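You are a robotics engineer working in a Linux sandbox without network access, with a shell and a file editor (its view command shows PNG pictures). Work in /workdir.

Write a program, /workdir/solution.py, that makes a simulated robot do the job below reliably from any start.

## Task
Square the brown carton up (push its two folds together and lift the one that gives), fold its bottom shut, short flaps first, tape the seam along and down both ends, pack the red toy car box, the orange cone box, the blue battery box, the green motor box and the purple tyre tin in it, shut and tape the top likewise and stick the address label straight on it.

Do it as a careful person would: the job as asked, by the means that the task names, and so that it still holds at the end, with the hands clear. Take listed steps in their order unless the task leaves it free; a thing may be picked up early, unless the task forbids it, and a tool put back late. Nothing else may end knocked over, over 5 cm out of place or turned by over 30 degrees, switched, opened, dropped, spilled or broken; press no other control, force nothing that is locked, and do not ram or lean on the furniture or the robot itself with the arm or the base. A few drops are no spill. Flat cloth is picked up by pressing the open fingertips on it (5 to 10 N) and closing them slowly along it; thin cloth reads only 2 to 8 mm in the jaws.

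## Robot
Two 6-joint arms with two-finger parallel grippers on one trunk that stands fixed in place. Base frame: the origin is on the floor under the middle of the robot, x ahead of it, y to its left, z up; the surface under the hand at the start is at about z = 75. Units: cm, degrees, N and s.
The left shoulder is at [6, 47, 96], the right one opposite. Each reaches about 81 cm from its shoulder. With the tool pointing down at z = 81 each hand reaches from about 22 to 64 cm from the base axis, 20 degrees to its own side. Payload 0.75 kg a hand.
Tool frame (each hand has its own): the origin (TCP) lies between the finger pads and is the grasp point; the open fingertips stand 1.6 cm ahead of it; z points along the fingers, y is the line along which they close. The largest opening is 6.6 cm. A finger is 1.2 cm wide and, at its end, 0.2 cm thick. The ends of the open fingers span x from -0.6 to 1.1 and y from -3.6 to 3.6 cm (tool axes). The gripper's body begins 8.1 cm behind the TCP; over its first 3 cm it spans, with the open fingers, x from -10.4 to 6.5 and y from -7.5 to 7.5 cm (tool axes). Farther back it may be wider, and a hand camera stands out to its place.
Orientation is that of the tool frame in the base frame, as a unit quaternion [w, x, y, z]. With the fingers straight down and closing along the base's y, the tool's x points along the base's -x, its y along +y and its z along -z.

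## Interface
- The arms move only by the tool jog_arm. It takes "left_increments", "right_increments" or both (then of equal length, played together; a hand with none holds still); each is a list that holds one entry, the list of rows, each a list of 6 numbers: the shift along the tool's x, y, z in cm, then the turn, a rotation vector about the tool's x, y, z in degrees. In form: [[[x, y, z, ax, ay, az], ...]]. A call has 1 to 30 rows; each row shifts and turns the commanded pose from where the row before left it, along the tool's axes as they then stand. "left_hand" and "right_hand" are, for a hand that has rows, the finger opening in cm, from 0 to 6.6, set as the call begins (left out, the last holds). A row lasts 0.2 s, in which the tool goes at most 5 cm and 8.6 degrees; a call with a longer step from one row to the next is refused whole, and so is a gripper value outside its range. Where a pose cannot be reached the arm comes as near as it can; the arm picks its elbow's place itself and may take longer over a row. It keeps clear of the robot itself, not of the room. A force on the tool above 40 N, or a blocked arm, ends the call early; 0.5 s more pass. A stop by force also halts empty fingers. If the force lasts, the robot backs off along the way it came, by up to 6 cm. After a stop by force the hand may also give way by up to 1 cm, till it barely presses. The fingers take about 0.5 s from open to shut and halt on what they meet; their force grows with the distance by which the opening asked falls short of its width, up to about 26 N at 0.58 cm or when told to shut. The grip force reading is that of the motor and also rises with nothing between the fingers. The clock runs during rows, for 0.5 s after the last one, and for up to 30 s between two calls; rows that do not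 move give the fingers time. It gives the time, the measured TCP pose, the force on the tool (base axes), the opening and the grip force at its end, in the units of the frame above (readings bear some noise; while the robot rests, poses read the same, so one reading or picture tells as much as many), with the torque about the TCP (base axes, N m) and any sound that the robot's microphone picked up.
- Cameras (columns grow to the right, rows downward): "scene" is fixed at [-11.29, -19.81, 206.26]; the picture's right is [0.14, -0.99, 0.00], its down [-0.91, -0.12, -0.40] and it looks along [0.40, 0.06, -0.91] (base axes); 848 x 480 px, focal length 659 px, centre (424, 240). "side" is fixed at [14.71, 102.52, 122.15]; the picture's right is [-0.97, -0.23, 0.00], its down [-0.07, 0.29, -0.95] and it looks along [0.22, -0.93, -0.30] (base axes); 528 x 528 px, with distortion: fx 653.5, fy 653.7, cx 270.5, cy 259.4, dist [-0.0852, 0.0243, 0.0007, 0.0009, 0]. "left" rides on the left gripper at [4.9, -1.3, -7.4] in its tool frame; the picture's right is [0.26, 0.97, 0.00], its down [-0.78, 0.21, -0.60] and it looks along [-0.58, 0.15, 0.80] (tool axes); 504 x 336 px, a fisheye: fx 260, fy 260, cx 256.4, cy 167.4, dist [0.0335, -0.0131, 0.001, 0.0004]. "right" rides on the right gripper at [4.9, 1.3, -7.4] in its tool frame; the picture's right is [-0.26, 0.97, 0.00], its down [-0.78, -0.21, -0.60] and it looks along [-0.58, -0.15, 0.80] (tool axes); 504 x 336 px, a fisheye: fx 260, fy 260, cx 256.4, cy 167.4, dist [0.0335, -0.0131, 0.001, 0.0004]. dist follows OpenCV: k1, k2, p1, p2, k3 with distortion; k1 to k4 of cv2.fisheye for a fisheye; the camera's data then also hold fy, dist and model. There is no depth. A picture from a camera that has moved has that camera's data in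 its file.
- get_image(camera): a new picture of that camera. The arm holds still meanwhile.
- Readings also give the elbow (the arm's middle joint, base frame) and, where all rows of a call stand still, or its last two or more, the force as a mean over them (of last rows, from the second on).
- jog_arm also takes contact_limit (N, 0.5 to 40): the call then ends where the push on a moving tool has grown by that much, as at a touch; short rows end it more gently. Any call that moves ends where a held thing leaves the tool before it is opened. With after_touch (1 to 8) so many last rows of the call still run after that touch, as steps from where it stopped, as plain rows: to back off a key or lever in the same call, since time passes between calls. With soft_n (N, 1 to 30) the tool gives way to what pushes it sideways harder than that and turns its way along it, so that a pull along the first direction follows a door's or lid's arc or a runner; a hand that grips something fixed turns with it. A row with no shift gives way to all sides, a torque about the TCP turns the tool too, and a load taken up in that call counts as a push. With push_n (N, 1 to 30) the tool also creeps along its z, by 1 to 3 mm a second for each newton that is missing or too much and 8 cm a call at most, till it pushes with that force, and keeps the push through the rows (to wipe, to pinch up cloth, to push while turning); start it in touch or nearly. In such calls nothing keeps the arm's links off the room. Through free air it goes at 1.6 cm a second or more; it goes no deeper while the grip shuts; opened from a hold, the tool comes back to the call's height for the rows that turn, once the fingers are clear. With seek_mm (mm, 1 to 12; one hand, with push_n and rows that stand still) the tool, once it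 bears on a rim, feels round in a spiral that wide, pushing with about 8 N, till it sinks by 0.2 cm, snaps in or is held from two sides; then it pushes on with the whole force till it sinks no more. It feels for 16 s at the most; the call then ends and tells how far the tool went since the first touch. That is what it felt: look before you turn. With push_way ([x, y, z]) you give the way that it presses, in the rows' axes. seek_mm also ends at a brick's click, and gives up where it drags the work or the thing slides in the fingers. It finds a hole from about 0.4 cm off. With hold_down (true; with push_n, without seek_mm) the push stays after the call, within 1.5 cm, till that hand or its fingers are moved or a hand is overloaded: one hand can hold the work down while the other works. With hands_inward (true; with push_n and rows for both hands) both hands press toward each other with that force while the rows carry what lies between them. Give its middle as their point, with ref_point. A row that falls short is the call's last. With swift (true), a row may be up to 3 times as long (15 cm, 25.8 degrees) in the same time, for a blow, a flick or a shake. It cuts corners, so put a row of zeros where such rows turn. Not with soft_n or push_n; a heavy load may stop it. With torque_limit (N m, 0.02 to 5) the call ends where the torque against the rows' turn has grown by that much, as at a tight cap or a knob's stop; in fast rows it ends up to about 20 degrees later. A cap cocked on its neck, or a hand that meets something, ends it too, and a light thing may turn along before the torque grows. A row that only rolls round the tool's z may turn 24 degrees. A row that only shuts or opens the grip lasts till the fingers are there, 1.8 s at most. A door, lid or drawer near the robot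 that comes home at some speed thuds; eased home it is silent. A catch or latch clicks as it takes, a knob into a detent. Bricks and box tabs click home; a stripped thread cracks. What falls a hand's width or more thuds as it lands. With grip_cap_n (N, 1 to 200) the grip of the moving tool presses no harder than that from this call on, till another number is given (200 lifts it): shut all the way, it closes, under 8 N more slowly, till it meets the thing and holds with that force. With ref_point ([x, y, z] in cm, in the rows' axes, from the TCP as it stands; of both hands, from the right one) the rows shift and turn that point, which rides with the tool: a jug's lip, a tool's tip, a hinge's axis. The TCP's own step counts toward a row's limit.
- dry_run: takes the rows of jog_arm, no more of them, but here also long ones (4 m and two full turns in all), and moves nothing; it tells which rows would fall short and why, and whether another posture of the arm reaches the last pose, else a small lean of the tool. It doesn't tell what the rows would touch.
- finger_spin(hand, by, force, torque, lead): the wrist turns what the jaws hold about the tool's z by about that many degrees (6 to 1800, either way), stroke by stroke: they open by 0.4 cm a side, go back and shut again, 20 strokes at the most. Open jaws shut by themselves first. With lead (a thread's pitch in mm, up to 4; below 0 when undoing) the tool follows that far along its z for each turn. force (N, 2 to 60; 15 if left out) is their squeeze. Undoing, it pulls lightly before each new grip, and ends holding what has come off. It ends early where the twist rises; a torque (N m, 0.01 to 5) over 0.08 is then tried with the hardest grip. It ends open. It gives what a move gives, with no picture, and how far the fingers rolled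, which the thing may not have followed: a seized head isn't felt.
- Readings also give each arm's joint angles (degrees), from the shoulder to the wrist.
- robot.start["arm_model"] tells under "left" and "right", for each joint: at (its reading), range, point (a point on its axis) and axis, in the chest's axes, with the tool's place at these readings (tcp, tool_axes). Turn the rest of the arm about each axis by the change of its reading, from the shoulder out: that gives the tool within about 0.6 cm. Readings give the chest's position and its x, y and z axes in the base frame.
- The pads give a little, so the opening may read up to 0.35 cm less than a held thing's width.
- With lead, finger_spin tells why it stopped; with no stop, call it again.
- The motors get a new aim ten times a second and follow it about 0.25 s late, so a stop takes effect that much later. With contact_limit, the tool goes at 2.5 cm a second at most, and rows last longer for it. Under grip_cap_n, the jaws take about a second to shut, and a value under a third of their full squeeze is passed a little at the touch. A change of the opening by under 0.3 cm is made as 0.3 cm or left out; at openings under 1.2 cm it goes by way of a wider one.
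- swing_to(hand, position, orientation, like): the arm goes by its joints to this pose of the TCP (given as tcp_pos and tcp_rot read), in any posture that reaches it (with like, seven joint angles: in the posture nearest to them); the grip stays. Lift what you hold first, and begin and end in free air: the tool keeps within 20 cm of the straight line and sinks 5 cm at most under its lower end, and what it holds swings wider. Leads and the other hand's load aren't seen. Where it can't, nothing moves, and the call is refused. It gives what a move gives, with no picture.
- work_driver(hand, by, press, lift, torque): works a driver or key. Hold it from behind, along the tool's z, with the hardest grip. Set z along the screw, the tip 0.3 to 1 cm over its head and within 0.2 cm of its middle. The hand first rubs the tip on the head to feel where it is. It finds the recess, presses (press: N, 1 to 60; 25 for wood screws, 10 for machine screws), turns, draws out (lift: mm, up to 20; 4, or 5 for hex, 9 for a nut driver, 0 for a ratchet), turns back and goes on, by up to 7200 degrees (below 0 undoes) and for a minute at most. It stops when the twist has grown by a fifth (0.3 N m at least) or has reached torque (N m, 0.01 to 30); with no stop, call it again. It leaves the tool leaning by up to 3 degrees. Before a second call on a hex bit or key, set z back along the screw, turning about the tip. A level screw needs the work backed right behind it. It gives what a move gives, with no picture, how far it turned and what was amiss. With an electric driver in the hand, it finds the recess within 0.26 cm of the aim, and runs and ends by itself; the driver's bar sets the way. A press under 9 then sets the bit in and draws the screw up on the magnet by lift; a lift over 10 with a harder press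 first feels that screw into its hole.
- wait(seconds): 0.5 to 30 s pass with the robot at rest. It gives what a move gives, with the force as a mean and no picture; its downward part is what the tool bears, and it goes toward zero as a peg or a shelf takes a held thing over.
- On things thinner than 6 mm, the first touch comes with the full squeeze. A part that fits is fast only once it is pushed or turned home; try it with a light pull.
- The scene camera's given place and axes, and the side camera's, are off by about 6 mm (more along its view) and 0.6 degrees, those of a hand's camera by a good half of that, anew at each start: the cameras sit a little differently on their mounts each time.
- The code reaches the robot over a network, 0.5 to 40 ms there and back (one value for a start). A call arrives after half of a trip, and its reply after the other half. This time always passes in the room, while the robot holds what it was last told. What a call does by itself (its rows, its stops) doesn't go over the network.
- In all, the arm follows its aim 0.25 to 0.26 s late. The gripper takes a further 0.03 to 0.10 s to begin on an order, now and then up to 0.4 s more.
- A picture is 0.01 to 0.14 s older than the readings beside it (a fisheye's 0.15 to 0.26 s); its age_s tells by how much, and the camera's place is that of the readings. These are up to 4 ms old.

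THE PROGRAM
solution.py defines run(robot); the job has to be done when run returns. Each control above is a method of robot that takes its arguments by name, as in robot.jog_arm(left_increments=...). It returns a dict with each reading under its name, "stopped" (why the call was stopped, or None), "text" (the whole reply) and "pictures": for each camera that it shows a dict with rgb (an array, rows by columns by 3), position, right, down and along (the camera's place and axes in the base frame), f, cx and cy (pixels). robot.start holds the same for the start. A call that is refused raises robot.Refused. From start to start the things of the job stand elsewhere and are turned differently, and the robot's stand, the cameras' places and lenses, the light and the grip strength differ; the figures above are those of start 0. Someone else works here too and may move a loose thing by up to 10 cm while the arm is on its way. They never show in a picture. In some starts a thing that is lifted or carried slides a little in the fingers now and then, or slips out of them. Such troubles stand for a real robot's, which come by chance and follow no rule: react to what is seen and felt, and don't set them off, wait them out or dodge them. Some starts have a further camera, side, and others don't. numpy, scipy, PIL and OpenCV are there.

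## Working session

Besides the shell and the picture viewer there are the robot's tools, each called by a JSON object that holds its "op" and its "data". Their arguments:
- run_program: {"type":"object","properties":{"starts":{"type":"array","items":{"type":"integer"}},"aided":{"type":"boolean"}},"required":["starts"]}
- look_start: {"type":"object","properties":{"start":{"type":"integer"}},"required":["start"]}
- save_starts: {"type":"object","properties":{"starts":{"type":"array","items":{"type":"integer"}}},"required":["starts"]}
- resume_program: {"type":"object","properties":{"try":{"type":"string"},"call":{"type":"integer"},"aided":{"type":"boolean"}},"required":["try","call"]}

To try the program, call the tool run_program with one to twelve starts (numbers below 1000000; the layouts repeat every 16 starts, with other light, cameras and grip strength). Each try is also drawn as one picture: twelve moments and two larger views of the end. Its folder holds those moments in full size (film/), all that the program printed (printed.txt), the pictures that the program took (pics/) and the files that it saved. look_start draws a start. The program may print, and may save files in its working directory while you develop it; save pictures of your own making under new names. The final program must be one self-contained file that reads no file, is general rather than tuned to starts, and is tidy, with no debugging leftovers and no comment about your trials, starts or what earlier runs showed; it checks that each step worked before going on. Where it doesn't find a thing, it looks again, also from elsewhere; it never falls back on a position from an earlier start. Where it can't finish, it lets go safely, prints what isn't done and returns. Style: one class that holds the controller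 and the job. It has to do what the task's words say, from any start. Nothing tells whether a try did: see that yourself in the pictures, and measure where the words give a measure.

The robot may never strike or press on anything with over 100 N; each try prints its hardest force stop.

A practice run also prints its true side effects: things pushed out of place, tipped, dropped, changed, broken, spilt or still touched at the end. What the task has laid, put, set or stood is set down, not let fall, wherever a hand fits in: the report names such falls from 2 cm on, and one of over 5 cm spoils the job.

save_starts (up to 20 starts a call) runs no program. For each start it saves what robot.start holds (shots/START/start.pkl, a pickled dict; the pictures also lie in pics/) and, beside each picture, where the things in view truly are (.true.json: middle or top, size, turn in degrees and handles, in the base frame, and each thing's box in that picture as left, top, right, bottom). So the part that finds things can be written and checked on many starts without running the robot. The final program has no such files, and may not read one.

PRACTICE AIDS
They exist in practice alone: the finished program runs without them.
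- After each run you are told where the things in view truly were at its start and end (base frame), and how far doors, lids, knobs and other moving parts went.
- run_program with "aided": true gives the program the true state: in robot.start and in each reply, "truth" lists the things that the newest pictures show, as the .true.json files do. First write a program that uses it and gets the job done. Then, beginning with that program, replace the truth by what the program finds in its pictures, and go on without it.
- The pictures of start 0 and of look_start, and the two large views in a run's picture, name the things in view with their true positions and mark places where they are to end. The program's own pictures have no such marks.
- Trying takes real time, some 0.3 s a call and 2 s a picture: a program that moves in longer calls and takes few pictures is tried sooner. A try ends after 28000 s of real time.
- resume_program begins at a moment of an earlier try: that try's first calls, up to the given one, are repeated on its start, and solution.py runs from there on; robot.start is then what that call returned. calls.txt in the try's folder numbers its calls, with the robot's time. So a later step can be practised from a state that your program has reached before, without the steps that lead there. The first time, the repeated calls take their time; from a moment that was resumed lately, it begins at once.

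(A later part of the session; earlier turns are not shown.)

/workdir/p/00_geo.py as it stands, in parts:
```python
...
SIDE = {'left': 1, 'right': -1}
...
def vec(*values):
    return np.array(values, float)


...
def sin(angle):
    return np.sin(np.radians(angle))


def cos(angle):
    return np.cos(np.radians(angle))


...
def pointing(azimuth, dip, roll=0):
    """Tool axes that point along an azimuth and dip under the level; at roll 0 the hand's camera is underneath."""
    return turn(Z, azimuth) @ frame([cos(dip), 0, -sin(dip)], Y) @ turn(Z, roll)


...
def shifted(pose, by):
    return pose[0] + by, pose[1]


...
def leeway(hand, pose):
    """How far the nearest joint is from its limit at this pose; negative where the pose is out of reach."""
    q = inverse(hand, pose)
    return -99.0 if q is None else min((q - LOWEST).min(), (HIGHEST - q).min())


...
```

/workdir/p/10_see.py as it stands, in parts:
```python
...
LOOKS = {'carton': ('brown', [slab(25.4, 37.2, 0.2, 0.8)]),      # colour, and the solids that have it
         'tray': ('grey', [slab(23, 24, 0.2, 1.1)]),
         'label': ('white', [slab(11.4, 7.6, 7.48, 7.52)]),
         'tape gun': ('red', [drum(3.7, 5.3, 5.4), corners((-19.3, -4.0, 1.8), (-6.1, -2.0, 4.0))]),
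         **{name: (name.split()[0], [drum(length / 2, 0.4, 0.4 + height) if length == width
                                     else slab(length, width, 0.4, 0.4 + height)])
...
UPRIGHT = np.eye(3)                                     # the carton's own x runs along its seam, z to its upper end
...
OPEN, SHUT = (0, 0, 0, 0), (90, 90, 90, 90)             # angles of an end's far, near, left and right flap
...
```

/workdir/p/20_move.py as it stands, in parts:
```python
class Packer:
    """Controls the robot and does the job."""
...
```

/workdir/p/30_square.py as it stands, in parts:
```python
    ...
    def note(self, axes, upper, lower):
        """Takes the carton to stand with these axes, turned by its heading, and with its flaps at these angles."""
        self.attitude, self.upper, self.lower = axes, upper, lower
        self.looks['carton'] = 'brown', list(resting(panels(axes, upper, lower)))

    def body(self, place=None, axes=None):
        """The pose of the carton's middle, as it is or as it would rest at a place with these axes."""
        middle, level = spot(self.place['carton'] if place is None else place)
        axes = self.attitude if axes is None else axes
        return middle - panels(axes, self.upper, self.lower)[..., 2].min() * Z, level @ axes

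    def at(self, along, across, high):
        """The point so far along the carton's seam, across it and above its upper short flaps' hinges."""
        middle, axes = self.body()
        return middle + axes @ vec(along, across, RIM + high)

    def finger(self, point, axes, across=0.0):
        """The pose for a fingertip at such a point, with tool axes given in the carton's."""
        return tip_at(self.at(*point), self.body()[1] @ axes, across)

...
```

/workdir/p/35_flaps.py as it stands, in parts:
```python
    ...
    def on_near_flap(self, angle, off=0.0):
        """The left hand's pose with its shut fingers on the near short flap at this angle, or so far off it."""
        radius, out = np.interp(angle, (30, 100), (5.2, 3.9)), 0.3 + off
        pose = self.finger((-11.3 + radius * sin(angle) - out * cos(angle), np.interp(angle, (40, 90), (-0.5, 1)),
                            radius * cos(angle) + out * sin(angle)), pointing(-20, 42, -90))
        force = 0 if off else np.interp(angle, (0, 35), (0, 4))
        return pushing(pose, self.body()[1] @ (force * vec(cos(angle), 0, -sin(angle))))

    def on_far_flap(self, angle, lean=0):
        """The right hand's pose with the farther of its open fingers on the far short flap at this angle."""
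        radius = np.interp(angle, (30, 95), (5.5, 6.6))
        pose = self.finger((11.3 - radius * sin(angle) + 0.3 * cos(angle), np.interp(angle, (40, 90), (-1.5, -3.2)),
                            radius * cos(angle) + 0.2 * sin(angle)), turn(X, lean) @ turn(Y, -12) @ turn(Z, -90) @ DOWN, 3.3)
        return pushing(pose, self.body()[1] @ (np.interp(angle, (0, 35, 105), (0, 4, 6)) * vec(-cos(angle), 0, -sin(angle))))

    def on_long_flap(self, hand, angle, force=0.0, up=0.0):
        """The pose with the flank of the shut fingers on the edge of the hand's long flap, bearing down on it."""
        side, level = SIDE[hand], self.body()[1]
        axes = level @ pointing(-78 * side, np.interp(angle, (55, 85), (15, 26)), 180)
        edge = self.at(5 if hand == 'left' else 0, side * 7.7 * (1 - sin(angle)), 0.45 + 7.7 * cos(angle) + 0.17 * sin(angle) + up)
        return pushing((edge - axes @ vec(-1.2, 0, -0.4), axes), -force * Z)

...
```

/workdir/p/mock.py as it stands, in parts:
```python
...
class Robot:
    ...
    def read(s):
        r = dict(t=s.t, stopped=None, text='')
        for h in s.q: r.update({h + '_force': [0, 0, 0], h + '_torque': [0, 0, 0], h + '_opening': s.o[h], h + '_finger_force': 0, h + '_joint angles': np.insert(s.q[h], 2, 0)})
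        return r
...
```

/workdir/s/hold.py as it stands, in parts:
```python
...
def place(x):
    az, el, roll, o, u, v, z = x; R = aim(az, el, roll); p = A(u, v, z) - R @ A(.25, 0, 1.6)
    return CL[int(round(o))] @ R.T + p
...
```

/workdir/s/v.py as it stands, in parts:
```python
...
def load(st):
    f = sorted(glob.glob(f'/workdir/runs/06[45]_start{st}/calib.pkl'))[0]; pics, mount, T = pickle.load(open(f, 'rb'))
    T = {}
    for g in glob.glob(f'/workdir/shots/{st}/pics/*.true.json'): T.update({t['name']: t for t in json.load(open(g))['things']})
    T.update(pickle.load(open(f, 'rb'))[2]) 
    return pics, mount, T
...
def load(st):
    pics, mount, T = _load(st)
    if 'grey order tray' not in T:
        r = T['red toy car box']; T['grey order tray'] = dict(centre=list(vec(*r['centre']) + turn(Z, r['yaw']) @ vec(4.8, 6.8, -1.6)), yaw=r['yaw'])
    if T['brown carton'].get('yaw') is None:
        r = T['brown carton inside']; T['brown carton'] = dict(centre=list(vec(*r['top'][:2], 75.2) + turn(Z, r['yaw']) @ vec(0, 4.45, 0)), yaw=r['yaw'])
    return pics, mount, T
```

```bash
cd /workdir; cat p/30_square.py p/35_flaps.py p/90_run.py p/95_dev.py p/b p/x p/mock.py p/mockpatch.py
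```

```text
    # ------------------------------------------------------------ the carton's state

    def note(self, axes, upper, lower):
        """Takes the carton to stand with these axes, turned by its heading, and with its flaps at these angles."""
        self.attitude, self.upper, self.lower = axes, upper, lower
        self.looks['carton'] = 'brown', list(resting(panels(axes, upper, lower)))

    def body(self, place=None, axes=None):
        """The pose of the carton's middle, as it is or as it would rest at a place with these axes."""
        middle, level = spot(self.place['carton'] if place is None else place)
        axes = self.attitude if axes is None else axes
        return middle - panels(axes, self.upper, self.lower)[..., 2].min() * Z, level @ axes

    def at(self, along, across, high):
        """The point so far along the carton's seam, across it and above its upper short flaps' hinges."""
        middle, axes = self.body()
        return middle + axes @ vec(along, across, RIM + high)

    def finger(self, point, axes, across=0.0):
        """The pose for a fingertip at such a point, with tool axes given in the carton's."""
        return tip_at(self.at(*point), self.body()[1] @ axes, across)

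    def stand_back(self, *hands):
        """Takes the hands, or both, to where their cameras see the carton from its sides; gives all cameras' pictures."""
        hands = hands or SIDE
        target = spot(self.place['carton'])[0] + 8 * Z
        self.travel(**{hand: easiest(hand, [self.viewpoint(hand, target, pointing(-azimuth * SIDE[hand], dip), 40)
                                            for dip in (42, 55) for azimuth in (90, 105)]) for hand in hands})
        return [self.look(name) for name in ('scene', *hands)]

    # ------------------------------------------------------------ squaring the carton

    def stop_pose(self, place, along, inward, high, lean=26):
        """The left hand's pose with its shut fingers at the flat carton's left fold."""
        return tip_at(within(place, (along, 19.2 - inward, high + 0.25)), turn(Z, place[2]) @ pointing(-90, 90 - lean, 180))

    def lift_pose(self, place, along, inward, high, lean=14):
        """The right hand's pose with the pad of its outer finger at the flat carton's right fold."""
        return tip_at(within(place, (along, inward - 18.5, high)), turn(Z, place[2]) @ turn(X, lean) @ DOWN, -3.3)

    def make_room(self):
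        """Slides the flat carton to where it lies straight and both its folds can be got at."""
        sheet = block((-12.7, -18.6, 0.5), (12.7, 18.6, 0.5))

        def merit(place):
            hands = [hand_points(self.stop_pose(place, -3, -1, 0.3), 0), hand_points(self.lift_pose(place, -3, -1.5, 0.3))]
            return (3 * min(self.room(np.vstack([within(place, sheet), *hands]), 'carton'), 2) - 0.3 * abs(place[2])
                    - 0.2 * abs(place[0] - near) - max(near - place[0], 0) - 0.1 * abs(place[1] + 17))

        near = max(42, self.place['table'][0] + 13)
        for _ in range(4):
            above = self.viewpoint('right', spot(self.place['tape gun'])[0] - 8 * X, pointing(45, 70), 40)
            self.travel(right=above)
            views = [self.look('scene'), self.look('right')]
            self.find('tape gun', views)
            self.find('carton', views)
            now = self.place['carton']
            best = max((vec(near + x, y, angle) for x in (0, 2) for y in range(-30, -5) for angle in (-8, 0, 8)), key=merit)
            if merit(now) > merit(best) - 1.5:
                return
            press = [tip_at(within(place, (-2, -4, 1)), turn(Z, place[2]) @ DOWN) for place in np.linspace(now, best, 6)]
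            self.travel(right=shifted(press[0], 2 * Z), right_hand=6.6)
            sink = -(self.touch('right', press[0]) + 1.0) * Z
            self.move(right=[shifted(pose, sink) for pose in press], step=0.8, angle=3, touching=['right'])
            self.move(right=shifted(press[-1], 5 * Z), step=1)

    def square_up(self):
        """Pushes the two folds together, lifts the right one and takes it over till the walls stand square."""
        for height in (0.8, 0.65, 0.95, 0.5, 0.8):
            self.make_room()
            if self.raise_fold(self.place['carton'], height):
                return
        raise RuntimeError('the carton does not open')

    def raise_fold(self, place, height):
        """One go at it, with the right fingertip so high against its fold; tells whether the carton gave."""
        def left(inward, high, lean=26):
            return self.stop_pose(place, -3, inward, high + level['left'], lean)

        def right(inward, high, lean=14):
            return self.lift_pose(place, -3, inward, high + level['right'], lean)

        def follow(*angles):
            squeeze = np.interp(angles, (2, 10, 25, 45, 70, 90), (0.5, 2.1, 2.1, 1.2, 0.7, 0.3))
            self.move(left=[left(np.interp(a, (2, 10, 45, 90), (-0.3, 0.6, 0.3, -0.5)), np.interp(a, (60, 78), (-0.3, 3)),
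                                 np.interp(a, (60, 82), (26, 36))) for a in angles],
                      right=[right(first + 15 * (1 - cos(a)) + more, height - 0.5 + 15 * sin(a) - np.interp(a, (25, 60), (0, 1.3)),
                                   np.interp(a, (30, 90), (14, 4))) for a, more in zip(angles, squeeze)],
                      step=0.7, touching=SIDE)

        def apart():
            return np.linalg.norm(self.tip('left') - self.tip('right', -3.3))

        level = dict.fromkeys(SIDE, 0)
        self.travel(left=left(-1, 4), right=right(-1.5, 4), left_hand=0, right_hand=6.6)
        self.move(left=left(-1, 1.5), right=right(-1.5, 1.5), step=1)
        level['left'], level['right'] = -self.touch('left', left(-1, 0)), -self.touch('right', right(-1.5, 0))
        self.move(left=left(-0.8, 0), right=right(-1.5, height), step=0.5)
        self.move(left=left(-0.3, -0.3), right=right(-0.6, height), step=0.4, touching=SIDE)
        first = self.touch('right', right(-0.6, height), turn(Z, place[2]) @ Y, 3.5, needed=False) - 0.6
        flat = apart()
        self.say('at folds', level, first, flat)
        if first < 2:
            follow(*range(4, 17, 2))
            self.say('pushed', apart() - flat)
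            follow(*range(19, 38, 3))
            self.say('pushed', apart() - flat)
        if first >= 2 or not 0.8 < flat - apart() < 4.5 or self.lag('right') @ Y > -0.4:
            self.move(left=[left(-0.8, 0)] * 2 + [left(-1, 5)], right=[right(1, 2), right(-1.5, 2), right(-1.5, 5)], step=0.7)
            return False
        follow(*range(40, 62, 3))
        self.say('arc')
        follow(*range(64, 92, 3))
        self.say('arc')
        top = vec(*self.tip('right', 3.3)[:2], TABLE + 15.75 + level['right'])
        self.move(right=pushing(tip_at(top, turn(Z, place[2]) @ turn(X, -4) @ DOWN, 3.3), (0, 2, -17)), angle=2)
        self.move(left=[left(-2, 5, 36), left(-6, 12, 36)], step=1.5)
        self.say('held')
        self.place['carton'] = vec(*within(place, (0, 7.6 + first, 0))[:2], place[2])
        self.note(LYING, OPEN, OPEN)
        return True

    def lock_square(self):
        """Folds in the left short flap, which keeps the walls square."""
        place = self.place['carton']

        def push(angle, out=0.5):
            point = (-4.65 - 5.5 * cos(angle) - out * sin(angle), 11.3 - 5.5 * sin(angle) + out * cos(angle), 8)
            return tip_at(within(place, point), turn(Z, place[2]) @ pointing(-30, 20))

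        self.travel(left=shifted(push(-20), 5 * Y + 4 * Z))
        self.move(left=push(-20))
        self.move(left=[pushing(push(angle), np.interp(angle, (0, 35), (0, 4)) * vec(sin(angle), -cos(angle), 0))
                        for angle in range(-10, 101, 10)], step=1)
        self.say('flap')
        self.move(left=[push(70), push(30, 1.5), shifted(push(-20), 3 * Y + 2 * Z), shifted(push(-20), 5 * Y + 7 * Z)], step=1.5)
        self.move(right=[shifted(self.aim['right'], up * Z) for up in (0, 1, 6)], step=1)
        self.note(LYING, (58, 0, 0, 0), OPEN)
        self.find('carton', self.stand_back())

    # ------------------------------------------------------------ moving the carton by a flap

    def on_flap(self, body, back=0.0):
        """The right hand's pose with its jaws round the upper right flap of a carton so placed, or so far back."""
        grasp = frame((0.36, 0, -1), Y)
        return body[0] + body[1] @ (vec(1, -7.7, 10.6) - back * grasp[:, 2]), body[1] @ grasp

    def take_flap(self):
        self.travel(right=shifted(self.on_flap(self.body(), 6), 1.5 * Z), right_hand=6.6)
        self.move(right=[shifted(self.on_flap(self.body(), 1.5), 1.0 * Z), self.on_flap(self.body())], step=1.5)
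        self.grip('right', 0, touching=['right'], grip_cap_n=200)

    def leave_flap(self):
        self.move(right=self.on_flap(self.body()), touching=['right'])
        self.grip('right', 4)
        self.move(right=self.on_flap(self.body(), 6))

    def course(self, place, tip=0, yaw=0, lift=2.0):
        """The poses by which the carton goes to a place just above the table, tipped forward and turned on the way."""
        poses, start = [], self.place['carton']
        for t in np.linspace(0, 1, 13):
            axes = turn(Z, yaw * np.interp(t, (0.3, 1), (0, 1))) @ turn(Y, tip * np.interp(t, (0, 0.7), (0, 1))) @ self.attitude
            poses.append(shifted(self.body(start + t * (place - start), axes), lift * Z))
        self.place['carton'] = place
        self.note(axes, self.upper, self.lower)
        return poses + [self.body()]

    def bench(self):
        """The place at which both hands can work on the carton's upper end."""
        tray = within(self.place['tray'], LOOKS['tray'][1][0])[:, 1].min()
        return vec(max(42, self.place['table'][0] + 12), min(-12, tray - 14), -4)

    def stand_up(self):
        """Stands the lying carton on its far end, with its seam away from the robot."""
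        self.take_flap()
        self.say('taken')
        self.move(right=[self.on_flap(body) for body in self.course(self.bench(), 90, -90)], step=1.5, angle=5, touching=['right'])
        self.move(right=pushing(self.aim['right'], -8 * Z))
        self.say('stood')
        self.travel(left=self.on_near_flap(-25, 5))
        self.move(left=[self.on_near_flap(angle) for angle in range(-20, 101, 10)], step=1)
        self.say('near flap')
        self.move(left=[self.on_near_flap(60, 1), self.on_near_flap(10, 5), self.on_near_flap(0, 8)], step=1.5)
        self.leave_flap()
        self.note(UPRIGHT, (58, 58, 0, 0), OPEN)

    # ------------------------------------------------------------ folding an end shut

    def on_near_flap(self, angle, off=0.0):
        """The left hand's pose with its shut fingers on the near short flap at this angle, or so far off it."""
        radius, out = np.interp(angle, (30, 100), (5.2, 3.9)), 0.3 + off
        pose = self.finger((-11.3 + radius * sin(angle) - out * cos(angle), np.interp(angle, (40, 90), (-0.5, 1)),
                            radius * cos(angle) + out * sin(angle)), pointing(-20, 42, -90))
        force = 0 if off else np.interp(angle, (0, 35), (0, 4))
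        return pushing(pose, self.body()[1] @ (force * vec(cos(angle), 0, -sin(angle))))

    def on_far_flap(self, angle, lean=0):
        """The right hand's pose with the farther of its open fingers on the far short flap at this angle."""
        radius = np.interp(angle, (30, 95), (5.5, 6.6))
        pose = self.finger((11.3 - radius * sin(angle) + 0.3 * cos(angle), np.interp(angle, (40, 90), (-1.5, -3.2)),
                            radius * cos(angle) + 0.2 * sin(angle)), turn(X, lean) @ turn(Y, -12) @ turn(Z, -90) @ DOWN, 3.3)
        return pushing(pose, self.body()[1] @ (np.interp(angle, (0, 35, 105), (0, 4, 6)) * vec(-cos(angle), 0, -sin(angle))))

    def on_long_flap(self, hand, angle, force=0.0, up=0.0):
        """The pose with the flank of the shut fingers on the edge of the hand's long flap, bearing down on it."""
        side, level = SIDE[hand], self.body()[1]
        axes = level @ pointing(-78 * side, np.interp(angle, (55, 85), (15, 26)), 180)
        edge = self.at(5 if hand == 'left' else 0, side * 7.7 * (1 - sin(angle)), 0.45 + 7.7 * cos(angle) + 0.17 * sin(angle) + up)
        return pushing((edge - axes @ vec(-1.2, 0, -0.4), axes), -force * Z)

    def fold_shut(self):
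        """Folds the upper end's short flaps in and holds them down till a long flap is over them; creases both long flaps."""
        def crease(hand, first, last):
            self.move(**{hand: [self.on_long_flap(hand, angle, np.interp(angle, (35, 60, 85), (8.5, 6, 5.5)))
                                for angle in range(first, last + 1, 5)]}, step=0.7)

        def let_go(hand):
            self.move(**{hand: [self.on_long_flap(hand, angle, np.interp(angle, (45, 80), (0, 4))) for angle in range(80, 34, -5)]
                         + [self.on_long_flap(hand, 20, up=3), shifted(self.on_long_flap(hand, 0, up=6), 4 * SIDE[hand] * Y)]}, step=1.5)

        self.find('carton', self.stand_back())
        self.travel(left=self.on_near_flap(-25, 3), right=shifted(self.on_far_flap(-20), 6 * Z), left_hand=0, right_hand=6.6)
        self.move(left=self.on_near_flap(-20), right=self.on_far_flap(-20))
        self.move(left=[self.on_near_flap(min(angle + max(angle - 50, 0) / 3, 102)) for angle in range(-15, 106, 8)],
                  right=[self.on_far_flap(angle) for angle in range(-15, 106, 8)], step=1)
        self.say('short flaps')
        self.move(left=[self.on_near_flap(90, 1.5), self.on_near_flap(30, 5), self.on_near_flap(20, 9)],
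                  right=self.on_far_flap(104, 12), step=1.5, angle=3)
        self.say('wedged')
        self.travel(left=self.on_long_flap('left', 0, up=3))
        self.move(left=self.on_long_flap('left', 0), step=1)
        crease('left', 0, 40)
        self.say('left 40')
        wedge = self.aim['right'][:2]
        self.move(right=[shifted(wedge, self.body()[1] @ by) for by in ((-0.3, 0, 1), (-0.5, 0, 5), (-1.3, -1, 14), (-2, -7, 18))], step=2)
        self.say('out')
        crease('left', 45, 85)
        self.say('left 85')
        let_go('left')
        self.note(UPRIGHT, (90, 90, 45, 0), self.lower)
        self.find('carton', self.stand_back())
        self.travel(right=self.on_long_flap('right', 0, up=3), right_hand=0)
        self.move(right=self.on_long_flap('right', 0), step=1)
        crease('right', 0, 40)
        self.say('right 40')
        crease('right', 45, 85)
        self.say('right 85')
        let_go('right')
        self.note(UPRIGHT, (90, 90, 45, 45), self.lower)
        self.find('carton', self.stand_back())

    STAGES = ['get_bearings', 'square_up', 'lock_square', 'stand_up', 'fold_shut']


import pickle, glob, os, time
np.set_printoptions(precision=1, suppress=True, linewidth=200)


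class Counter:
    def __init__(s, robot): s.r = robot; s.n = 0; s.start = robot.start; s.Refused = getattr(robot, 'Refused', Exception); s.truth = {}
    def __getattr__(s, k):
        def f(**a):
            out = getattr(s.r, k)(**a); s.n += 1
            if k == 'get_image': s.truth.update({t['name']: dict(t, n=s.n) for t in out.get('truth', [])})
            elif out.get('stopped') and 'contact_limit' not in a: print('   STOP', s.n, out['stopped'][:60])
            if out.get('sound'): print('   SOUND', s.n, out['sound'])
            return out
        return f


class Dev(Packer):
    def told(s, since=0):
        T = {n: t for n, t in s.robot.truth.items() if t['n'] > since}; c = T.get('brown carton')
        return (f"C{c['centre']} {c.get('yaw')} t{c.get('tilt')} " if c else '') + ' '.join(sorted(f"{n.split()[2][0]}{n.split()[3][0]}={t['now']:.0f}" for n, t in T.items() if n.startswith('brown') and 'now' in t and abs(t['now']) > 1 and n[13:] not in ('back wall',)))
    def say(s, *a, cams=('scene',)):
        if 'MOCK' in globals() or not VERBOSE: return
        n = s.robot.n
        for c in cams: s.look(c)
        print(f' #{n}', *[np.round(v, 2) if isinstance(v, (float, np.ndarray)) else {k: round(float(w), 2) for k, w in v.items()} if isinstance(v, dict) else v for v in a], *[f"{h[0]}{s.lag(h)}" for h in SIDE], s.told(n))
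    def find(s, name, views, *a, **k):
        if 'MOCK' in globals(): return 0
        r = Packer.find(s, name, views, *a, **k)
        if s.stage != 'get_bearings': s.log.append((name, s.place[name], s.looks[name], [{k: v for k, v in p.items() if k != 'tint'} for p in views], s.gains, dict(s.robot.truth)))
        if VERBOSE and s.stage != 'get_bearings': print(f' #{s.robot.n} found', name, s.place[name], f'{r:.1f}', s.told(s.robot.n - 6) if name == 'carton' else '')
        return r


def run(robot):
    resumed = 'MOCK' not in globals() and 'arm_model' not in robot.start or robot.start.get('t', 1) > 0
    d = Dev.__new__(Dev) if resumed else Dev(Counter(robot)); d.log = []; first = 0
    if 'MOCK' in globals(): robot.prepare(d); first = 1
    elif resumed:
        d.robot = Counter(robot); state = pickle.load(open(glob.glob(f'/workdir/runs/{FROM}/state_{CALL}.pkl')[0], 'rb')); d.__dict__.update(state); d.robot.n = CALL; d.last = d.robot.wait(seconds=0.5)
        first = Packer.STAGES.index(state['stage']) + 1 if state['stage'] in Packer.STAGES else 0
        if 'STEP' in globals(): first = STEP
        elif 'index' in state and Packer.STAGES[state['index']:][:1] == [state['stage']]: first = state['index'] + 1
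    try:
        for d.index, d.stage in list(enumerate(Packer.STAGES))[first:]:
            if 'MOCK' in globals(): robot.stage = d.stage
            getattr(d, d.stage)()
            if 'MOCK' not in globals():
                pickle.dump({k: v for k, v in d.__dict__.items() if k not in ('robot', 'log', 'last')}, open(f'state_{d.robot.n}.pkl', 'wb')); print(f'== {d.stage} #{d.robot.n} t={d.last["t"]:.0f}')
    except RuntimeError as e: print('FAIL', d.stage, d.robot.n, e)
    finally:
        if 'MOCK' not in globals(): pickle.dump(d.log, open('finds.pkl', 'wb'))
#!/bin/bash
# b [FROM CALL] : build the dev solution
cd /workdir; cat p/[0-9][0-9]_*.py > solution.py; echo "VERBOSE = ${V:-1}" >> solution.py
[ -n "$1" ] && echo "FROM, CALL = '$1', $2" >> solution.py
[ -n "$3" ] && echo "STEP = $3" >> solution.py
python -m pyflakes solution.py 2>/dev/null | grep -v "FROM\|CALL\|STEP"; true
#!/bin/bash
# x NAME [FROM CALL [STEP]] : build with an experiment appended
cd /workdir; n=$1; shift; p/b "$@"; cat x/$n.py >> solution.py
"""mock.py [-v] [starts]: ideal kinematics, no world; per stage: least joint leeway, arm gap, room to things"""
import pickle, sys, os, collections
from scipy.spatial import cKDTree
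import numpy as np
class Robot:
    def __init__(s, start, g):
        s.g = g; s.st = start; s.start = pickle.load(open(f'/workdir/shots/{start % 16}/start.pkl', 'rb')); s.t = 0; s.stage = ''
        s.q = {h: np.delete(g['vec'](*s.start[h + '_joint angles']), 2) for h in g['SIDE']}
        s.c = {h: g['forward'](h, s.q[h] + g['lead'](h, s.q[h], 0)) for h in s.q}; s.o = {h: 6.6 for h in s.q}; s.w = {h: 0 for h in s.q}
        s.worst = collections.defaultdict(lambda: dict(lim=(99,), arms=(99,), room=(99,), speed=(99,)))
    def prepare(s, d):
        s.d = d; d.place.update(pickle.load(open('/workdir/s/places.pkl', 'rb'))[s.st % 16]); s.stage = 'park'; d.park()
    def read(s):
        r = dict(t=s.t, stopped=None, text='')
        for h in s.q: r.update({h + '_force': [0, 0, 0], h + '_torque': [0, 0, 0], h + '_opening': s.o[h], h + '_finger_force': 0, h + '_joint angles': np.insert(s.q[h], 2, 0)})
        return r
    def note(s, k, v, *a):
        if v < s.worst[s.stage][k][0]: s.worst[s.stage][k] = (round(float(v), 1), *a)
    def pts(s, h):
        pose, J, _ = s.g['links'](h, s.q[h]); return s.g['hand_points'](pose, s.o[h]), np.vstack([np.linspace(J[1], J[2], 12), np.linspace(J[2], J[3], 12)])
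    def jog_arm(s, **k):
        g = s.g; n = max(len(k.get(h + '_increments', [[]])[0]) for h in s.q); assert 1 <= n <= 30
        for h in s.q: s.o[h] = k.get(h + '_hand', s.o[h])
        ln = next(f.f_lineno for f in iter(lambda f=[sys._getframe()]: f.__setitem__(0, f[0].f_back) or f[0], None) if f.f_code.co_name not in ('f', 'send', 'go', 'move', 'travel', 'grip', 'touch', 'park', 'stand_back'))
        for i in range(n if 'contact_limit' not in k else (n + 1) // 2):
            for h in s.q:
                if h + '_increments' not in k: continue
                r = np.array(k[h + '_increments'][0][i]); assert np.linalg.norm(r[:3]) <= 5 and np.linalg.norm(r[3:]) <= 8.6
                p, R = s.c[h]; s.c[h] = (p + R @ r[:3], R @ g['spin'](r[3:])); q = g['inverse'](h, s.c[h])
                if q is None: s.note('lim', -99, h[0], ln); continue
                q0 = s.q[h]; s.w[h] = np.clip(s.w[h] + (q - g['lead'](h, q, s.w[h]) - s.q[h]) / .1, -1, 1); s.q[h] = q - g['lead'](h, q, s.w[h])
                m = np.minimum(q - g['LOWEST'], g['HIGHEST'] - q); s.note('lim', m.min(), h[0], int(m.argmin()), ln); s.note('speed', -np.abs(s.q[h] - q0).max(), h[0], ln)
                if i % 2 == 0 or i == n - 1:
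                    P, A = s.pts(h); P = P[np.linalg.norm(P - s.c[h][0], axis=1) > 5.5]
                    ign = ['carton'] + getattr(s.d, 'handled', []); v = min(s.d.room(P, *ign), P[:, 2].min() - 75, s.d.room(A[6:], *ign) - 3)
                    if v < s.worst[s.stage]['room'][0]: s.note('room', v, h[0], ln, min([(P[:, 2].min() - 75, 'top')] + [(min(s.d.room(P, *(set(s.d.place) - {n})), s.d.room(A[6:], *(set(s.d.place) - {n})) - 3), n[:4]) for n in s.d.place if n not in ign])[1])
            if i % 2 == 0 or i == n - 1:
                a, b = [s.pts(h) for h in s.q]
                s.note('arms', min(cKDTree(a[0]).query(b[0])[0].min(), cKDTree(a[0]).query(b[1])[0].min() - 3.5, cKDTree(b[0]).query(a[1])[0].min() - 3.5), ln)
        s.t += .2 * n + .5; r = s.read(); r['stopped'] = 'touch' if 'contact_limit' in k else None; return r
    def get_image(s, camera): return dict(pictures={camera: dict(s.start['pictures'][camera], rgb=np.zeros((8, 8, 3)))})
    def wait(s, seconds): s.t += seconds; return s.read()
def one(st):
    g = {'MOCK': 1}; exec(compile(open('/workdir/solution.py').read(), 'solution', 'exec'), g); exec(open('/workdir/p/mockpatch.py').read(), g)
    g['print'] = lambda *a, **k: print(st, *a, **k); r = Robot(st, g); g['run'](r); return dict(r.worst), r.t
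if __name__ == '__main__':
    from multiprocessing import Pool
    os.chdir('/tmp'); sts = list(map(int, sys.argv[1:] or range(16))); R = Pool(2).map(one, sts)
    for stage in dict.fromkeys(k for w, _ in R for k in w):
        print(f'{stage:14s}', *[f"{k}={min((w[stage][k], st) for (w, _), st in zip(R, sts) if stage in w)}".replace("'", '').replace(' ', '') for k in ('lim', 'arms', 'room', 'speed')])
    print('time', round(max(t for _, t in R)))
def _touch(s, hand, pose, way=-Z, most=3, needed=True):
    s.move(**{hand: pose}); return 0
Packer.touch = _touch
_mr = Packer.make_room
def _make_room(s):
    import sys
    def find(name, *a, **k):
        b = sys._getframe(1).f_locals.get('best')
        if name == 'carton' and b is not None: s.place[name] = b
    s.find = find; _mr(s); del s.find
Packer.make_room = _make_room

_lag = Packer.lag
def _lag2(s, hand):
    import sys
    return vec(0, -1, 0) if sys._getframe(1).f_code.co_name == 'raise_fold' else _lag(s, hand)
Packer.lag = _lag2
_tip = Packer.tip
def _tip2(s, hand, across=0.0):
    import sys
    p = _tip(s, hand, across)
    return p - 2 * Y if sys._getframe(1).f_code.co_name == 'apart' and hand == 'right' and p[2] > 80 else p
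Packer.tip = _tip2
```

View /workdir/start0/pics/000_scene.png

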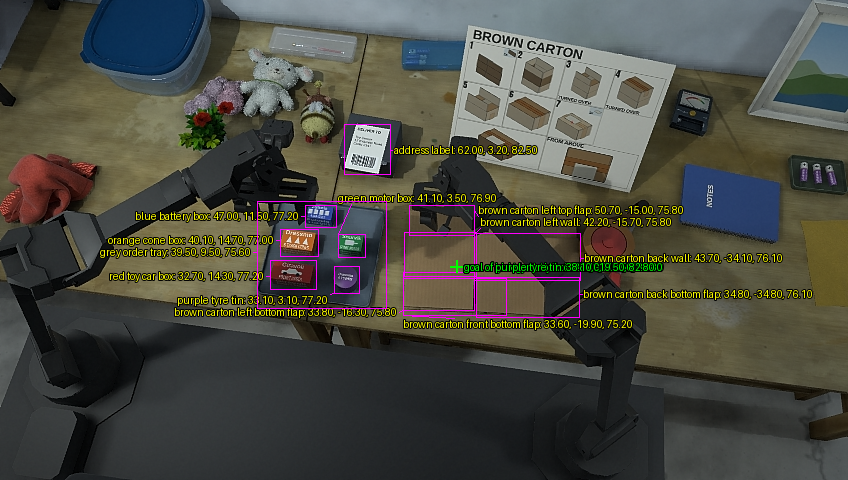

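```bash
cd /workdir; cat dev/e41.py dev/e42.py | head -150; cat s/v.py; python - <<'E'
import pickle, numpy as np
np.set_printoptions(precision=1, suppress=True, linewidth=200)
P=pickle.load(open('/workdir/s/places.pkl','rb'))
for k in range(16):
    p=P[k]; print(k, *[f"{n[:5]}{p[n]}" for n in ('table','carton','tray','label','tape gun')])
E
```

```text
FROM='060'; CALL=197
def run(robot):
    d = Bot(robot); C, K = d.stand(A(40.9, -15.6, 75), turn(Z, -6)); zh = 17.35
    off, Gt = A(-14.56, -2.51, 11.94), np.column_stack([unit([-.79, .03, .61]), unit([.02, 1, -.02]), unit([-.61, 0, -.79])]); Gt = Rot.from_matrix(Gt).as_matrix()
    def Q(u, z, psi=0, v=0):
        W = K @ turn(Y, -psi); R = np.column_stack([-W[:, 2], W[:, 0], -W[:, 1]]) @ Gt.T
        return (C + K @ A(u, v, zh + .75 + z) - R @ off, R)
    P = lambda v, z, u=-3, el=27: tipped(C + K @ A(u, v, zh + .45 + z), K @ aim(-76, el, 180))
    d.go(left=P(-4.2, 8))
    for v, z in ((-4.2, 3), (-3.2, 0), (-2.6, -4)): d.go(left=P(v, z), step=.6, touch='l', quiet=False); d.tr('side')
    C, K = d.stand(C, K)
    def go(*w, step=.6): d.go(right=list(w), step=step, ang=3, touch='r'); gripped(d, 'side', C, K); print('      ', d.n, d.err('right').round(1), rv(d.pose('right')[1] @ d.aim['right'][1].T).round(), d.last['right_opening'], d.T.get('brown carton', {}).get('centre'))
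    go(Q(14.5, -3, 0, -14), Q(14.5, -5.5, 0), step=2)
    for u, psi in ((12, 0), (10.5, -4), (9, -8), (7.5, -11), (6, -14)): go(Q(u, -5.5, psi))
    go(Q(6, -3, -14)); go(Q(6, -1.2, -14))
FROM='061'; CALL=222
def run(robot):
    d = Bot(robot); C, K = d.stand(A(40.8, -16.2, 75), turn(Z, -6)); zh = 17.35
    S = dict(off=A(-14.56, -2.51, 11.94), G=Rot.from_matrix(np.column_stack([unit([-.79, .03, .61]), unit([.02, 1, -.02]), unit([-.61, 0, -.79])])).as_matrix())
    def Q(u, z, psi=0, v=0):
        W = K @ turn(Y, -psi); R = np.column_stack([-W[:, 2], W[:, 0], -W[:, 1]]) @ S['G'].T
        return (C + K @ A(u, v, zh + .75 + z) - R @ S['off'], R)
    P = lambda v, z, u=-3, el=27: tipped(C + K @ A(u, v, zh + .45 + z), K @ aim(-76, el, 180))
    def go(*w, step=.6):
        d.go(right=list(w), step=step, ang=3, touch='r'); r = gripped(d, 'side', C, K); print('      ', d.n, d.err('right').round(1), d.last['right_opening'], d.T.get('brown carton', {}).get('centre')); return r
    for z in np.arange(-.8, 4, .4):
        d.go(right=Q(7.5, z, -11, .7), touch='r'); t = d.last['right_torque'][1]; print(round(z, 1), t, d.err('right'))
        if t > -.25: break
    o, G = go(Q(9.5, z + .5, 0, .7)); print(o, G)
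    if 'MOCK' not in globals(): S.update(off=o, G=G)
    for z in (.6, -.4, -1.2): go(Q(9.5, z))
    go(Q(3.5, z))
    d.go(left=[P(-2.6, 0), P(-2.6, 3)], step=1); d.go(left=P(5, 3, 0, 35), step=1); d.go(left=P(5, -4, 0, 35), step=.6, touch='l', quiet=False); d.pic('scene')
    go(Q(-3, z, 0), Q(-9, z, 5)); d.go(right=[Q(-9, 5, 5), Q(0, 8, 0, -20)]); d.go(left=[P(5, 1, 0, 35), P(7, 6, 0, 35)]); d.pic('scene'); d.tr('side')
    d.go(left=(C + A(15, 18, 28), aim(-85, 35, 180))); d.pic('left')
    d.go(left=(C + A(16, 17, 22), aim(-80, 30, 180))); d.pic('left')
import glob, pickle, json, os, time, sys
exec(open('/workdir/p/00_geo.py').read())
np.set_printoptions(precision=2, suppress=True, linewidth=170)
def load(st):
    f = sorted(glob.glob(f'/workdir/runs/06[45]_start{st}/calib.pkl'))[0]; pics, mount, T = pickle.load(open(f, 'rb'))
    T = {}
    for g in glob.glob(f'/workdir/shots/{st}/pics/*.true.json'): T.update({t['name']: t for t in json.load(open(g))['things']})
    T.update(pickle.load(open(f, 'rb'))[2]) 
    return pics, mount, T
def bright(im):
    g = im.astype(float) / 255; return (np.clip(g / max(np.percentile(g, 99), .3), 0, 1) ** .75 * 255).astype('uint8')
def tile(ims, cols, out='a'):
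    h, w = max(i.shape[0] for i in ims), max(i.shape[1] for i in ims)
    ims = [np.pad(i if i.ndim == 3 else np.dstack([i] * 3), ((0, h + 2 - i.shape[0]), (0, w + 2 - i.shape[1]), (0, 0))) for i in ims]
    ims += [ims[0] * 0] * (-len(ims) % cols)
    cv2.imwrite(f'/workdir/v/{out}.png', np.vstack([np.hstack(ims[i:i + cols]) for i in range(0, len(ims), cols)])[:, :, ::-1].astype('uint8'))
TOP = np.column_stack([-Y, -X, -Z])
if os.path.exists('/workdir/v/a.png'): os.remove('/workdir/v/a.png')
_load = load
def load(st):
    pics, mount, T = _load(st)
    if 'grey order tray' not in T:
        r = T['red toy car box']; T['grey order tray'] = dict(centre=list(vec(*r['centre']) + turn(Z, r['yaw']) @ vec(4.8, 6.8, -1.6)), yaw=r['yaw'])
    if T['brown carton'].get('yaw') is None:
        r = T['brown carton inside']; T['brown carton'] = dict(centre=list(vec(*r['top'][:2], 75.2) + turn(Z, r['yaw']) @ vec(0, 4.45, 0)), yaw=r['yaw'])
    return pics, mount, T
0 table[21.8  0.   0. ] carto[ 42.6 -26.9   4.8] tray[39.1  9.4 -0.1] label[61.5  3.  -3.6] tape [ 47.  -50.4  -7.6]
1 table[28.5  0.   0. ] carto[ 45.2 -14.5  10.9] tray[44.6 24.5 -0.4] label[65.3 17.8 -3.7] tape [ 57.2 -39.8  -6.6]
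2 table[19.  0.  0.] carto[ 39.3 -11.5   9.4] tray[34.8 24.2 -0.3] label[54.1 16.4 -0.1] tape [ 45.2 -37.3   6.5]
3 table[23.5  0.   0. ] carto[ 37.5 -13.3 -10.7] tray[40.1 19.5 -0.3] label[59.9 12.7  7.1] tape [ 49.8 -41.1  12.6]
4 table[23.5  0.   0. ] carto[39.6 -8.8 11.5] tray[36.1 25.7 91.2] label[61.7 12.8 -7. ] tape [ 50.3 -40.6  23.5]
5 table[28.5  0.   0. ] carto[ 46.6 -21.6   5.2] tray[44.3 14.3  0. ] label[62.8  7.1 -0.3] tape [ 52.1 -46.2   1.1]
6 table[23.  0.  0.] carto[ 39.8 -18.1 -23.1] tray[39.4 19.5 -0. ] label[58.3 13.7 -1.7] tape [ 47.9 -44.6  -8.2]
7 table[23.  0.  0.] carto[ 45.3 -11.1  16.3] tray[38.4 23.6 81.3] label[61.  18.6 -5.9] tape [ 51.6 -40.6  -7.6]
8 table[20.  0.  0.] carto[ 42.3 -10.5  32.1] tray[35.2 24.5  0.2] label[57.5 17.8 -6.8] tape [ 42.  -40.6 -11.5]
9 table[28.8  0.   0. ] carto[ 51.  -14.4   0.7] tray[45.9 18.3 -1.6] label[63.7 13.   0.2] tape [ 55.6 -43.1 -19. ]
10 table[28.8  0.   0. ] carto[ 49.3 -16.4  -5. ] tray[44.3 18.6 91.1] label[62.   7.6 -3.2] tape [ 54.9 -50.5  -6.8]
11 table[18.5  0.   0. ] carto[40.9 -9.9 -0.6] tray[34.1 25.1  0.9] label[53.5 18.6  4.5] tape [ 46.1 -38.1   7.5]
12 table[34.  0.  0.] carto[ 51.2 -19.1  -4.4] tray[49.7 19.6 -0.1] label[68.5 12.7  4.5] tape [ 57.4 -44.8 -10.1]
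13 table[23.2  0.   0. ] carto[ 41.1 -18.9   6.1] tray[39.  20.   0.6] label[60.7 13.   0.5] tape [ 52.7 -45.5  -1.9]
14 table[24.  0.  0.] carto[ 41.7 -18.9   0.4] tray[39.9 19.6  0.3] label[59.  13.7 -2.8] tape [ 49.  -42.7 -12.6]
15 table[23.2  0.   0. ] carto[ 40.1 -29.8 -21.5] tray[37.1 11.1  6.5] label[57.4  2.5  2.9] tape [ 52.8 -53.3  -5.6]
```

```bash
cd /workdir; cat > s/map.py <<'E'
import subprocess, glob
g = globals(); exec(''.join(open(f).read() for f in sorted(glob.glob('/workdir/p/[0-8][0-9]_*.py'))), g)
np.set_printoptions(precision=1, suppress=True, linewidth=200)
def dummy(place, axes=UPRIGHT, upper=OPEN, lower=OPEN):
    d = Packer.__new__(Packer); d.place = {'carton': vec(*place)}; d.looks = dict(LOOKS); d.note(axes, upper, lower); return d
def chart(title, f, yaw=-4, xs=range(36, 52, 2), ys=range(-4, -22, -2), **k):
    print(title, 'yaw', yaw); print('    ', *[f'{y:9d}' for y in ys])
    for x in xs:
        row = []
        for y in ys:
            d = dummy((x, y, yaw), **k); v = min((leeway(h, p), n) for n, h, p in f(d)); row.append(f'{v[0]:4.0f} {v[1][:4]:4s}' if v[0] < 12 else f'{v[0]:4.0f}     ')
        print(f'{x:4d}', *row)
E
cat > s/m1.py <<'E'
exec(open('/workdir/s/map.py').read())
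def f(d):
    yield 'n-25', 'left', d.on_near_flap(-25, 3)
    for a in (-20, 0, 30, 60, 102): yield f'n{a}', 'left', d.on_near_flap(a)
    yield 'n209', 'left', d.on_near_flap(20, 9)
    yield 'f6', 'right', shifted(d.on_far_flap(-20), 6 * Z)
    for a in (-20, 0, 50, 104): yield f'f{a}', 'right', d.on_far_flap(a)
    yield 'wedg', 'right', d.on_far_flap(104, 12)
    for h in SIDE:
        for a in (0, 40, 60, 85): yield f'{h[0]}{a}', h, d.on_long_flap(h, a)
        yield f'{h[0]}up', h, shifted(d.on_long_flap(h, 0, up=6), 4 * SIDE[h] * Y)
chart('bottom', f); chart('top', f, lower=SHUT)
E
python s/m1.py
```

```text
bottom yaw -4
            -4        -6        -8       -10       -12       -14       -16       -18       -20
  36  -99 f6     -4 n102   -5 n-25   -2 n-25    1 n-25    4 n-25    7 n-25  -99 n209  -99 n-20
  38  -99 f6    -99 f6     -3 n-25   -1 n-25    2 n-25    5 n-25    9 n-25  -99 n209  -99 l85 
  40  -99 f-20  -99 f6    -99 f6      1 n-25    4 n-25    7 n-25    9 l85   -99 l85   -99 l60 
  42  -99 f-20  -99 f-20  -99 f6    -99 f6      6 n-25    9 n-25  -99 l85   -99 l60   -99 l40 
  44  -99 f-20  -99 f-20  -99 f-20  -99 f6    -99 f6    -99 l85   -99 l85   -99 l40   -99 l40 
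  46  -99 f-20  -99 f-20  -99 f-20  -99 f-20  -99 f6    -99 f6    -99 f6    -99 l40   -99 l40 
  48  -99 f-20  -99 f-20  -99 f-20  -99 f-20  -99 f-20  -99 f-20  -99 f6    -99 f6    -99 f6  
  50  -99 f-20  -99 f-20  -99 f-20  -99 f-20  -99 f-20  -99 f-20  -99 f-20  -99 f-20  -99 f6  
top yaw -4
            -4        -6        -8       -10       -12       -14       -16       -18       -20
  36    2 n30    -0 n30    -3 n30    -4 n0     -5 n-20   -5 n102   -2 n-25    3 n-25  -99 n0  
  38    0 n30    -2 n30    -5 n30    -4 n0     -4 n102   -5 n-25   -1 n-25    2 l85   -99 l85 
  40   -2 n30    -5 n30    -5 n0     -5 n209   -4 n102   -3 n-25    1 n-25  -99 l85   -99 l85 
  42  -99 f6     -5 n0     -5 n-20   -5 n102   -5 n-25   -1 n-25   -4 l85   -99 l85   -99 l60 
  44  -99 f-20  -99 f6    -99 f6     -4 n-25   -3 n-25   -2 l85   -99 l85   -99 l60   -99 l40 
  46  -99 f-20  -99 f-20  -99 f6    -99 f6     -2 l85   -99 l85   -99 l60   -99 l40   -99 l40 
  48  -99 f-20  -99 f-20  -99 f-20  -99 f-20  -99 f6    -99 l60   -99 l40   -99 l40   -99 l0  
  50  -99 f-20  -99 f-20  -99 f-20  -99 f-20  -99 f-20  -99 f6    -99 f6    -99 l0    -99 l0  
```

```bash
cd /workdir; cat > s/m1.py <<'E'
exec(open('/workdir/s/map.py').read())
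def near(s, angle, off=0.0):
    radius, out = np.interp(angle, (30, 100), (5.2, 3.9)), 0.3 + off
    return s.finger((-11.3 + radius * sin(angle) - out * cos(angle), np.interp(angle, (40, 90), (-0.5, 1)), radius * cos(angle) + out * sin(angle)), pointing(*NEAR))
def long(s, hand, angle, up=0):
    side, level = SIDE[hand], s.body()[1]
    axes = level @ pointing(-78 * side, np.interp(angle, (55, 85), (15, 26)), 180)
    edge = s.at(U if hand == 'left' else 0, side * 7.7 * (1 - sin(angle)), 0.45 + 7.7 * cos(angle) + 0.17 * sin(angle) + up)
    return edge - axes @ vec(-1.2, 0, -0.4), axes
def fn(d):
    yield 'n-25', 'left', near(d, -25, 3)
    for a in (-20, 0, 30, 60, 102): yield f'n{a}', 'left', near(d, a)
    yield 'n209', 'left', near(d, 20, 9)
def ff(d):
    lean = lambda a: np.interp(a, (20, 90), (30, 12))
    yield 'f6', 'right', shifted(d.on_far_flap(-15, 30), 4 * Z)
    for a in (-15, 0, 50, 104): yield f'f{a}', 'right', d.on_far_flap(a, lean(a))
def fl(d):
    for h in SIDE:
        for a in (0, 40, 60, 85): yield f'{h[0]}{a}', h, long(d, h, a)
        yield f'{h[0]}up', h, shifted(long(d, h, 0, up=6), 4 * SIDE[h] * Y)
xs, ys = range(38, 48, 2), range(-8, -20, -2)
for NEAR in ((-20, 42, -50), (-30, 42, -60)):
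    chart(f'near {NEAR}', fn, xs=xs, ys=ys); chart('top', fn, lower=SHUT, xs=xs, ys=ys)
chart('far', ff, xs=xs, ys=ys)
U = -5.5
chart('long', fl, xs=xs, ys=ys); chart('top', fl, lower=SHUT, xs=xs, ys=ys)
E
python s/m1.py
```

```text
near (-20, 42, -50) yaw -4
            -8       -10       -12       -14       -16       -18
  38   37        35        31        27        20       -99 n0  
  40   38        35        30        25        18       -99 n0  
  42   37        34        29        24        16       -99 n-20
  44   36        32        28        22        13       -99 n-20
  46   35        31        26        20       -99 n30   -99 n-20
top yaw -4
            -8       -10       -12       -14       -16       -18
  38   26        29        25        21        17        10 n30 
  40   28        28        24        20        16         9 n30 
  42   29        27        23        19        14         6 n30 
  44   29        26        22        18        13       -99 n30 
  46   28        25        21        16        10 n60   -99 n30 
near (-30, 42, -60) yaw -4
            -8       -10       -12       -14       -16       -18
  38   33        35        36        32        27        21     
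  40   32        34        35        31        26        19     
  42   30        33        34        29        24        17     
  44   29        32        32        28        22        14     
  46   29        31        31        26        20       -99 n30 
top yaw -4
            -8       -10       -12       -14       -16       -18
  38   19        22        26        25        21        17     
  40   21        24        28        24        20        16     
  42   23        26        27        23        19        15     
  44   24        26        26        22        18        13     
  46   23        25        24        21        16        10 n60 
far yaw -4
            -8       -10       -12       -14       -16       -18
  38   30        33        35        38        40        41     
  40   33        35        37        40        43        42     
  42   35        37        40        42        44        43     
  44   37        39        42        44        45        45     
  46   35        38        40        42        44        45     
long yaw -4
            -8       -10       -12       -14       -16       -18
  38   18        17        16        15        14        15     
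  40   20        19        18        17        17        17     
  42   22        20        19        19        19        19     
  44   23        22        21        21        21        19     
  46   25        24        24        23        20        15     
top yaw -4
            -8       -10       -12       -14       -16       -18
  38   22        20        18        16        14        13     
  40   23        21        19        17        16        15     
  42   24        22        20        18        17        15     
  44   24        23        21        19        16        12     
  46   25        23        20        17        14         9 l85 
```

```bash
cd /workdir; python - <<'E'
import re
f='p/35_flaps.py'; s=open(f).read()
s=s.replace("vec(max(42, self.place['table'][0] + 12), min(-12, tray - 14), -4)","vec(max(41, self.place['table'][0] + 10), min(-12, tray - 13.5), -4)")
s=s.replace("pointing(-20, 42, -90)","pointing(-25, 42, -60)")
s=s.replace("def on_far_flap(self, angle, lean=0):","def on_far_flap(self, angle):")
s=s.replace("radius = np.interp(angle, (30, 95), (5.5, 6.6))","radius, lean = np.interp(angle, (30, 95), (5.5, 6.6)), np.interp(angle, (20, 90), (28, 12))")
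s=s.replace("shifted(self.on_far_flap(-20), 6 * Z)","shifted(self.on_far_flap(-20), 4.5 * Z)")
s=s.replace("right=self.on_far_flap(104, 12), step=1.5, angle=3)","step=1.5)")
s=s.replace("5 if hand == 'left' else 0","-5.5 if hand == 'left' else 0")
open(f,'w').write(s)
E
p/b; time python p/mock.py
```

```text
park           lim=((19.0,r,4,12),11) arms=((5.5,12),9) room=((13.6,l,12,tabl),7) speed=((-7.2,r,12),11)
square_up      lim=((13.4,l,1,778),15) arms=((14.2,809),2) room=((-0.3,r,2,tape),2) speed=((-10.0,r,746),1)
lock_square    lim=((5.8,l,5,829),11) arms=((8.2,826),1) room=((0.5,l,826,plat),11) speed=((-10.1,l,832),0)
stand_up       lim=((21.2,l,1,874),0) arms=((3.1,874),0) room=((0.8,r,843,plat),11) speed=((-11.6,r,870),15)
fold_shut      lim=((17.2,l,4,907),0) arms=((1.5,907),15) room=((3.8,r,915,tabl),11) speed=((-11.2,l,914),12)
time 188
real	0m35.265s
user	1m9.316s
sys	0m0.172s
```

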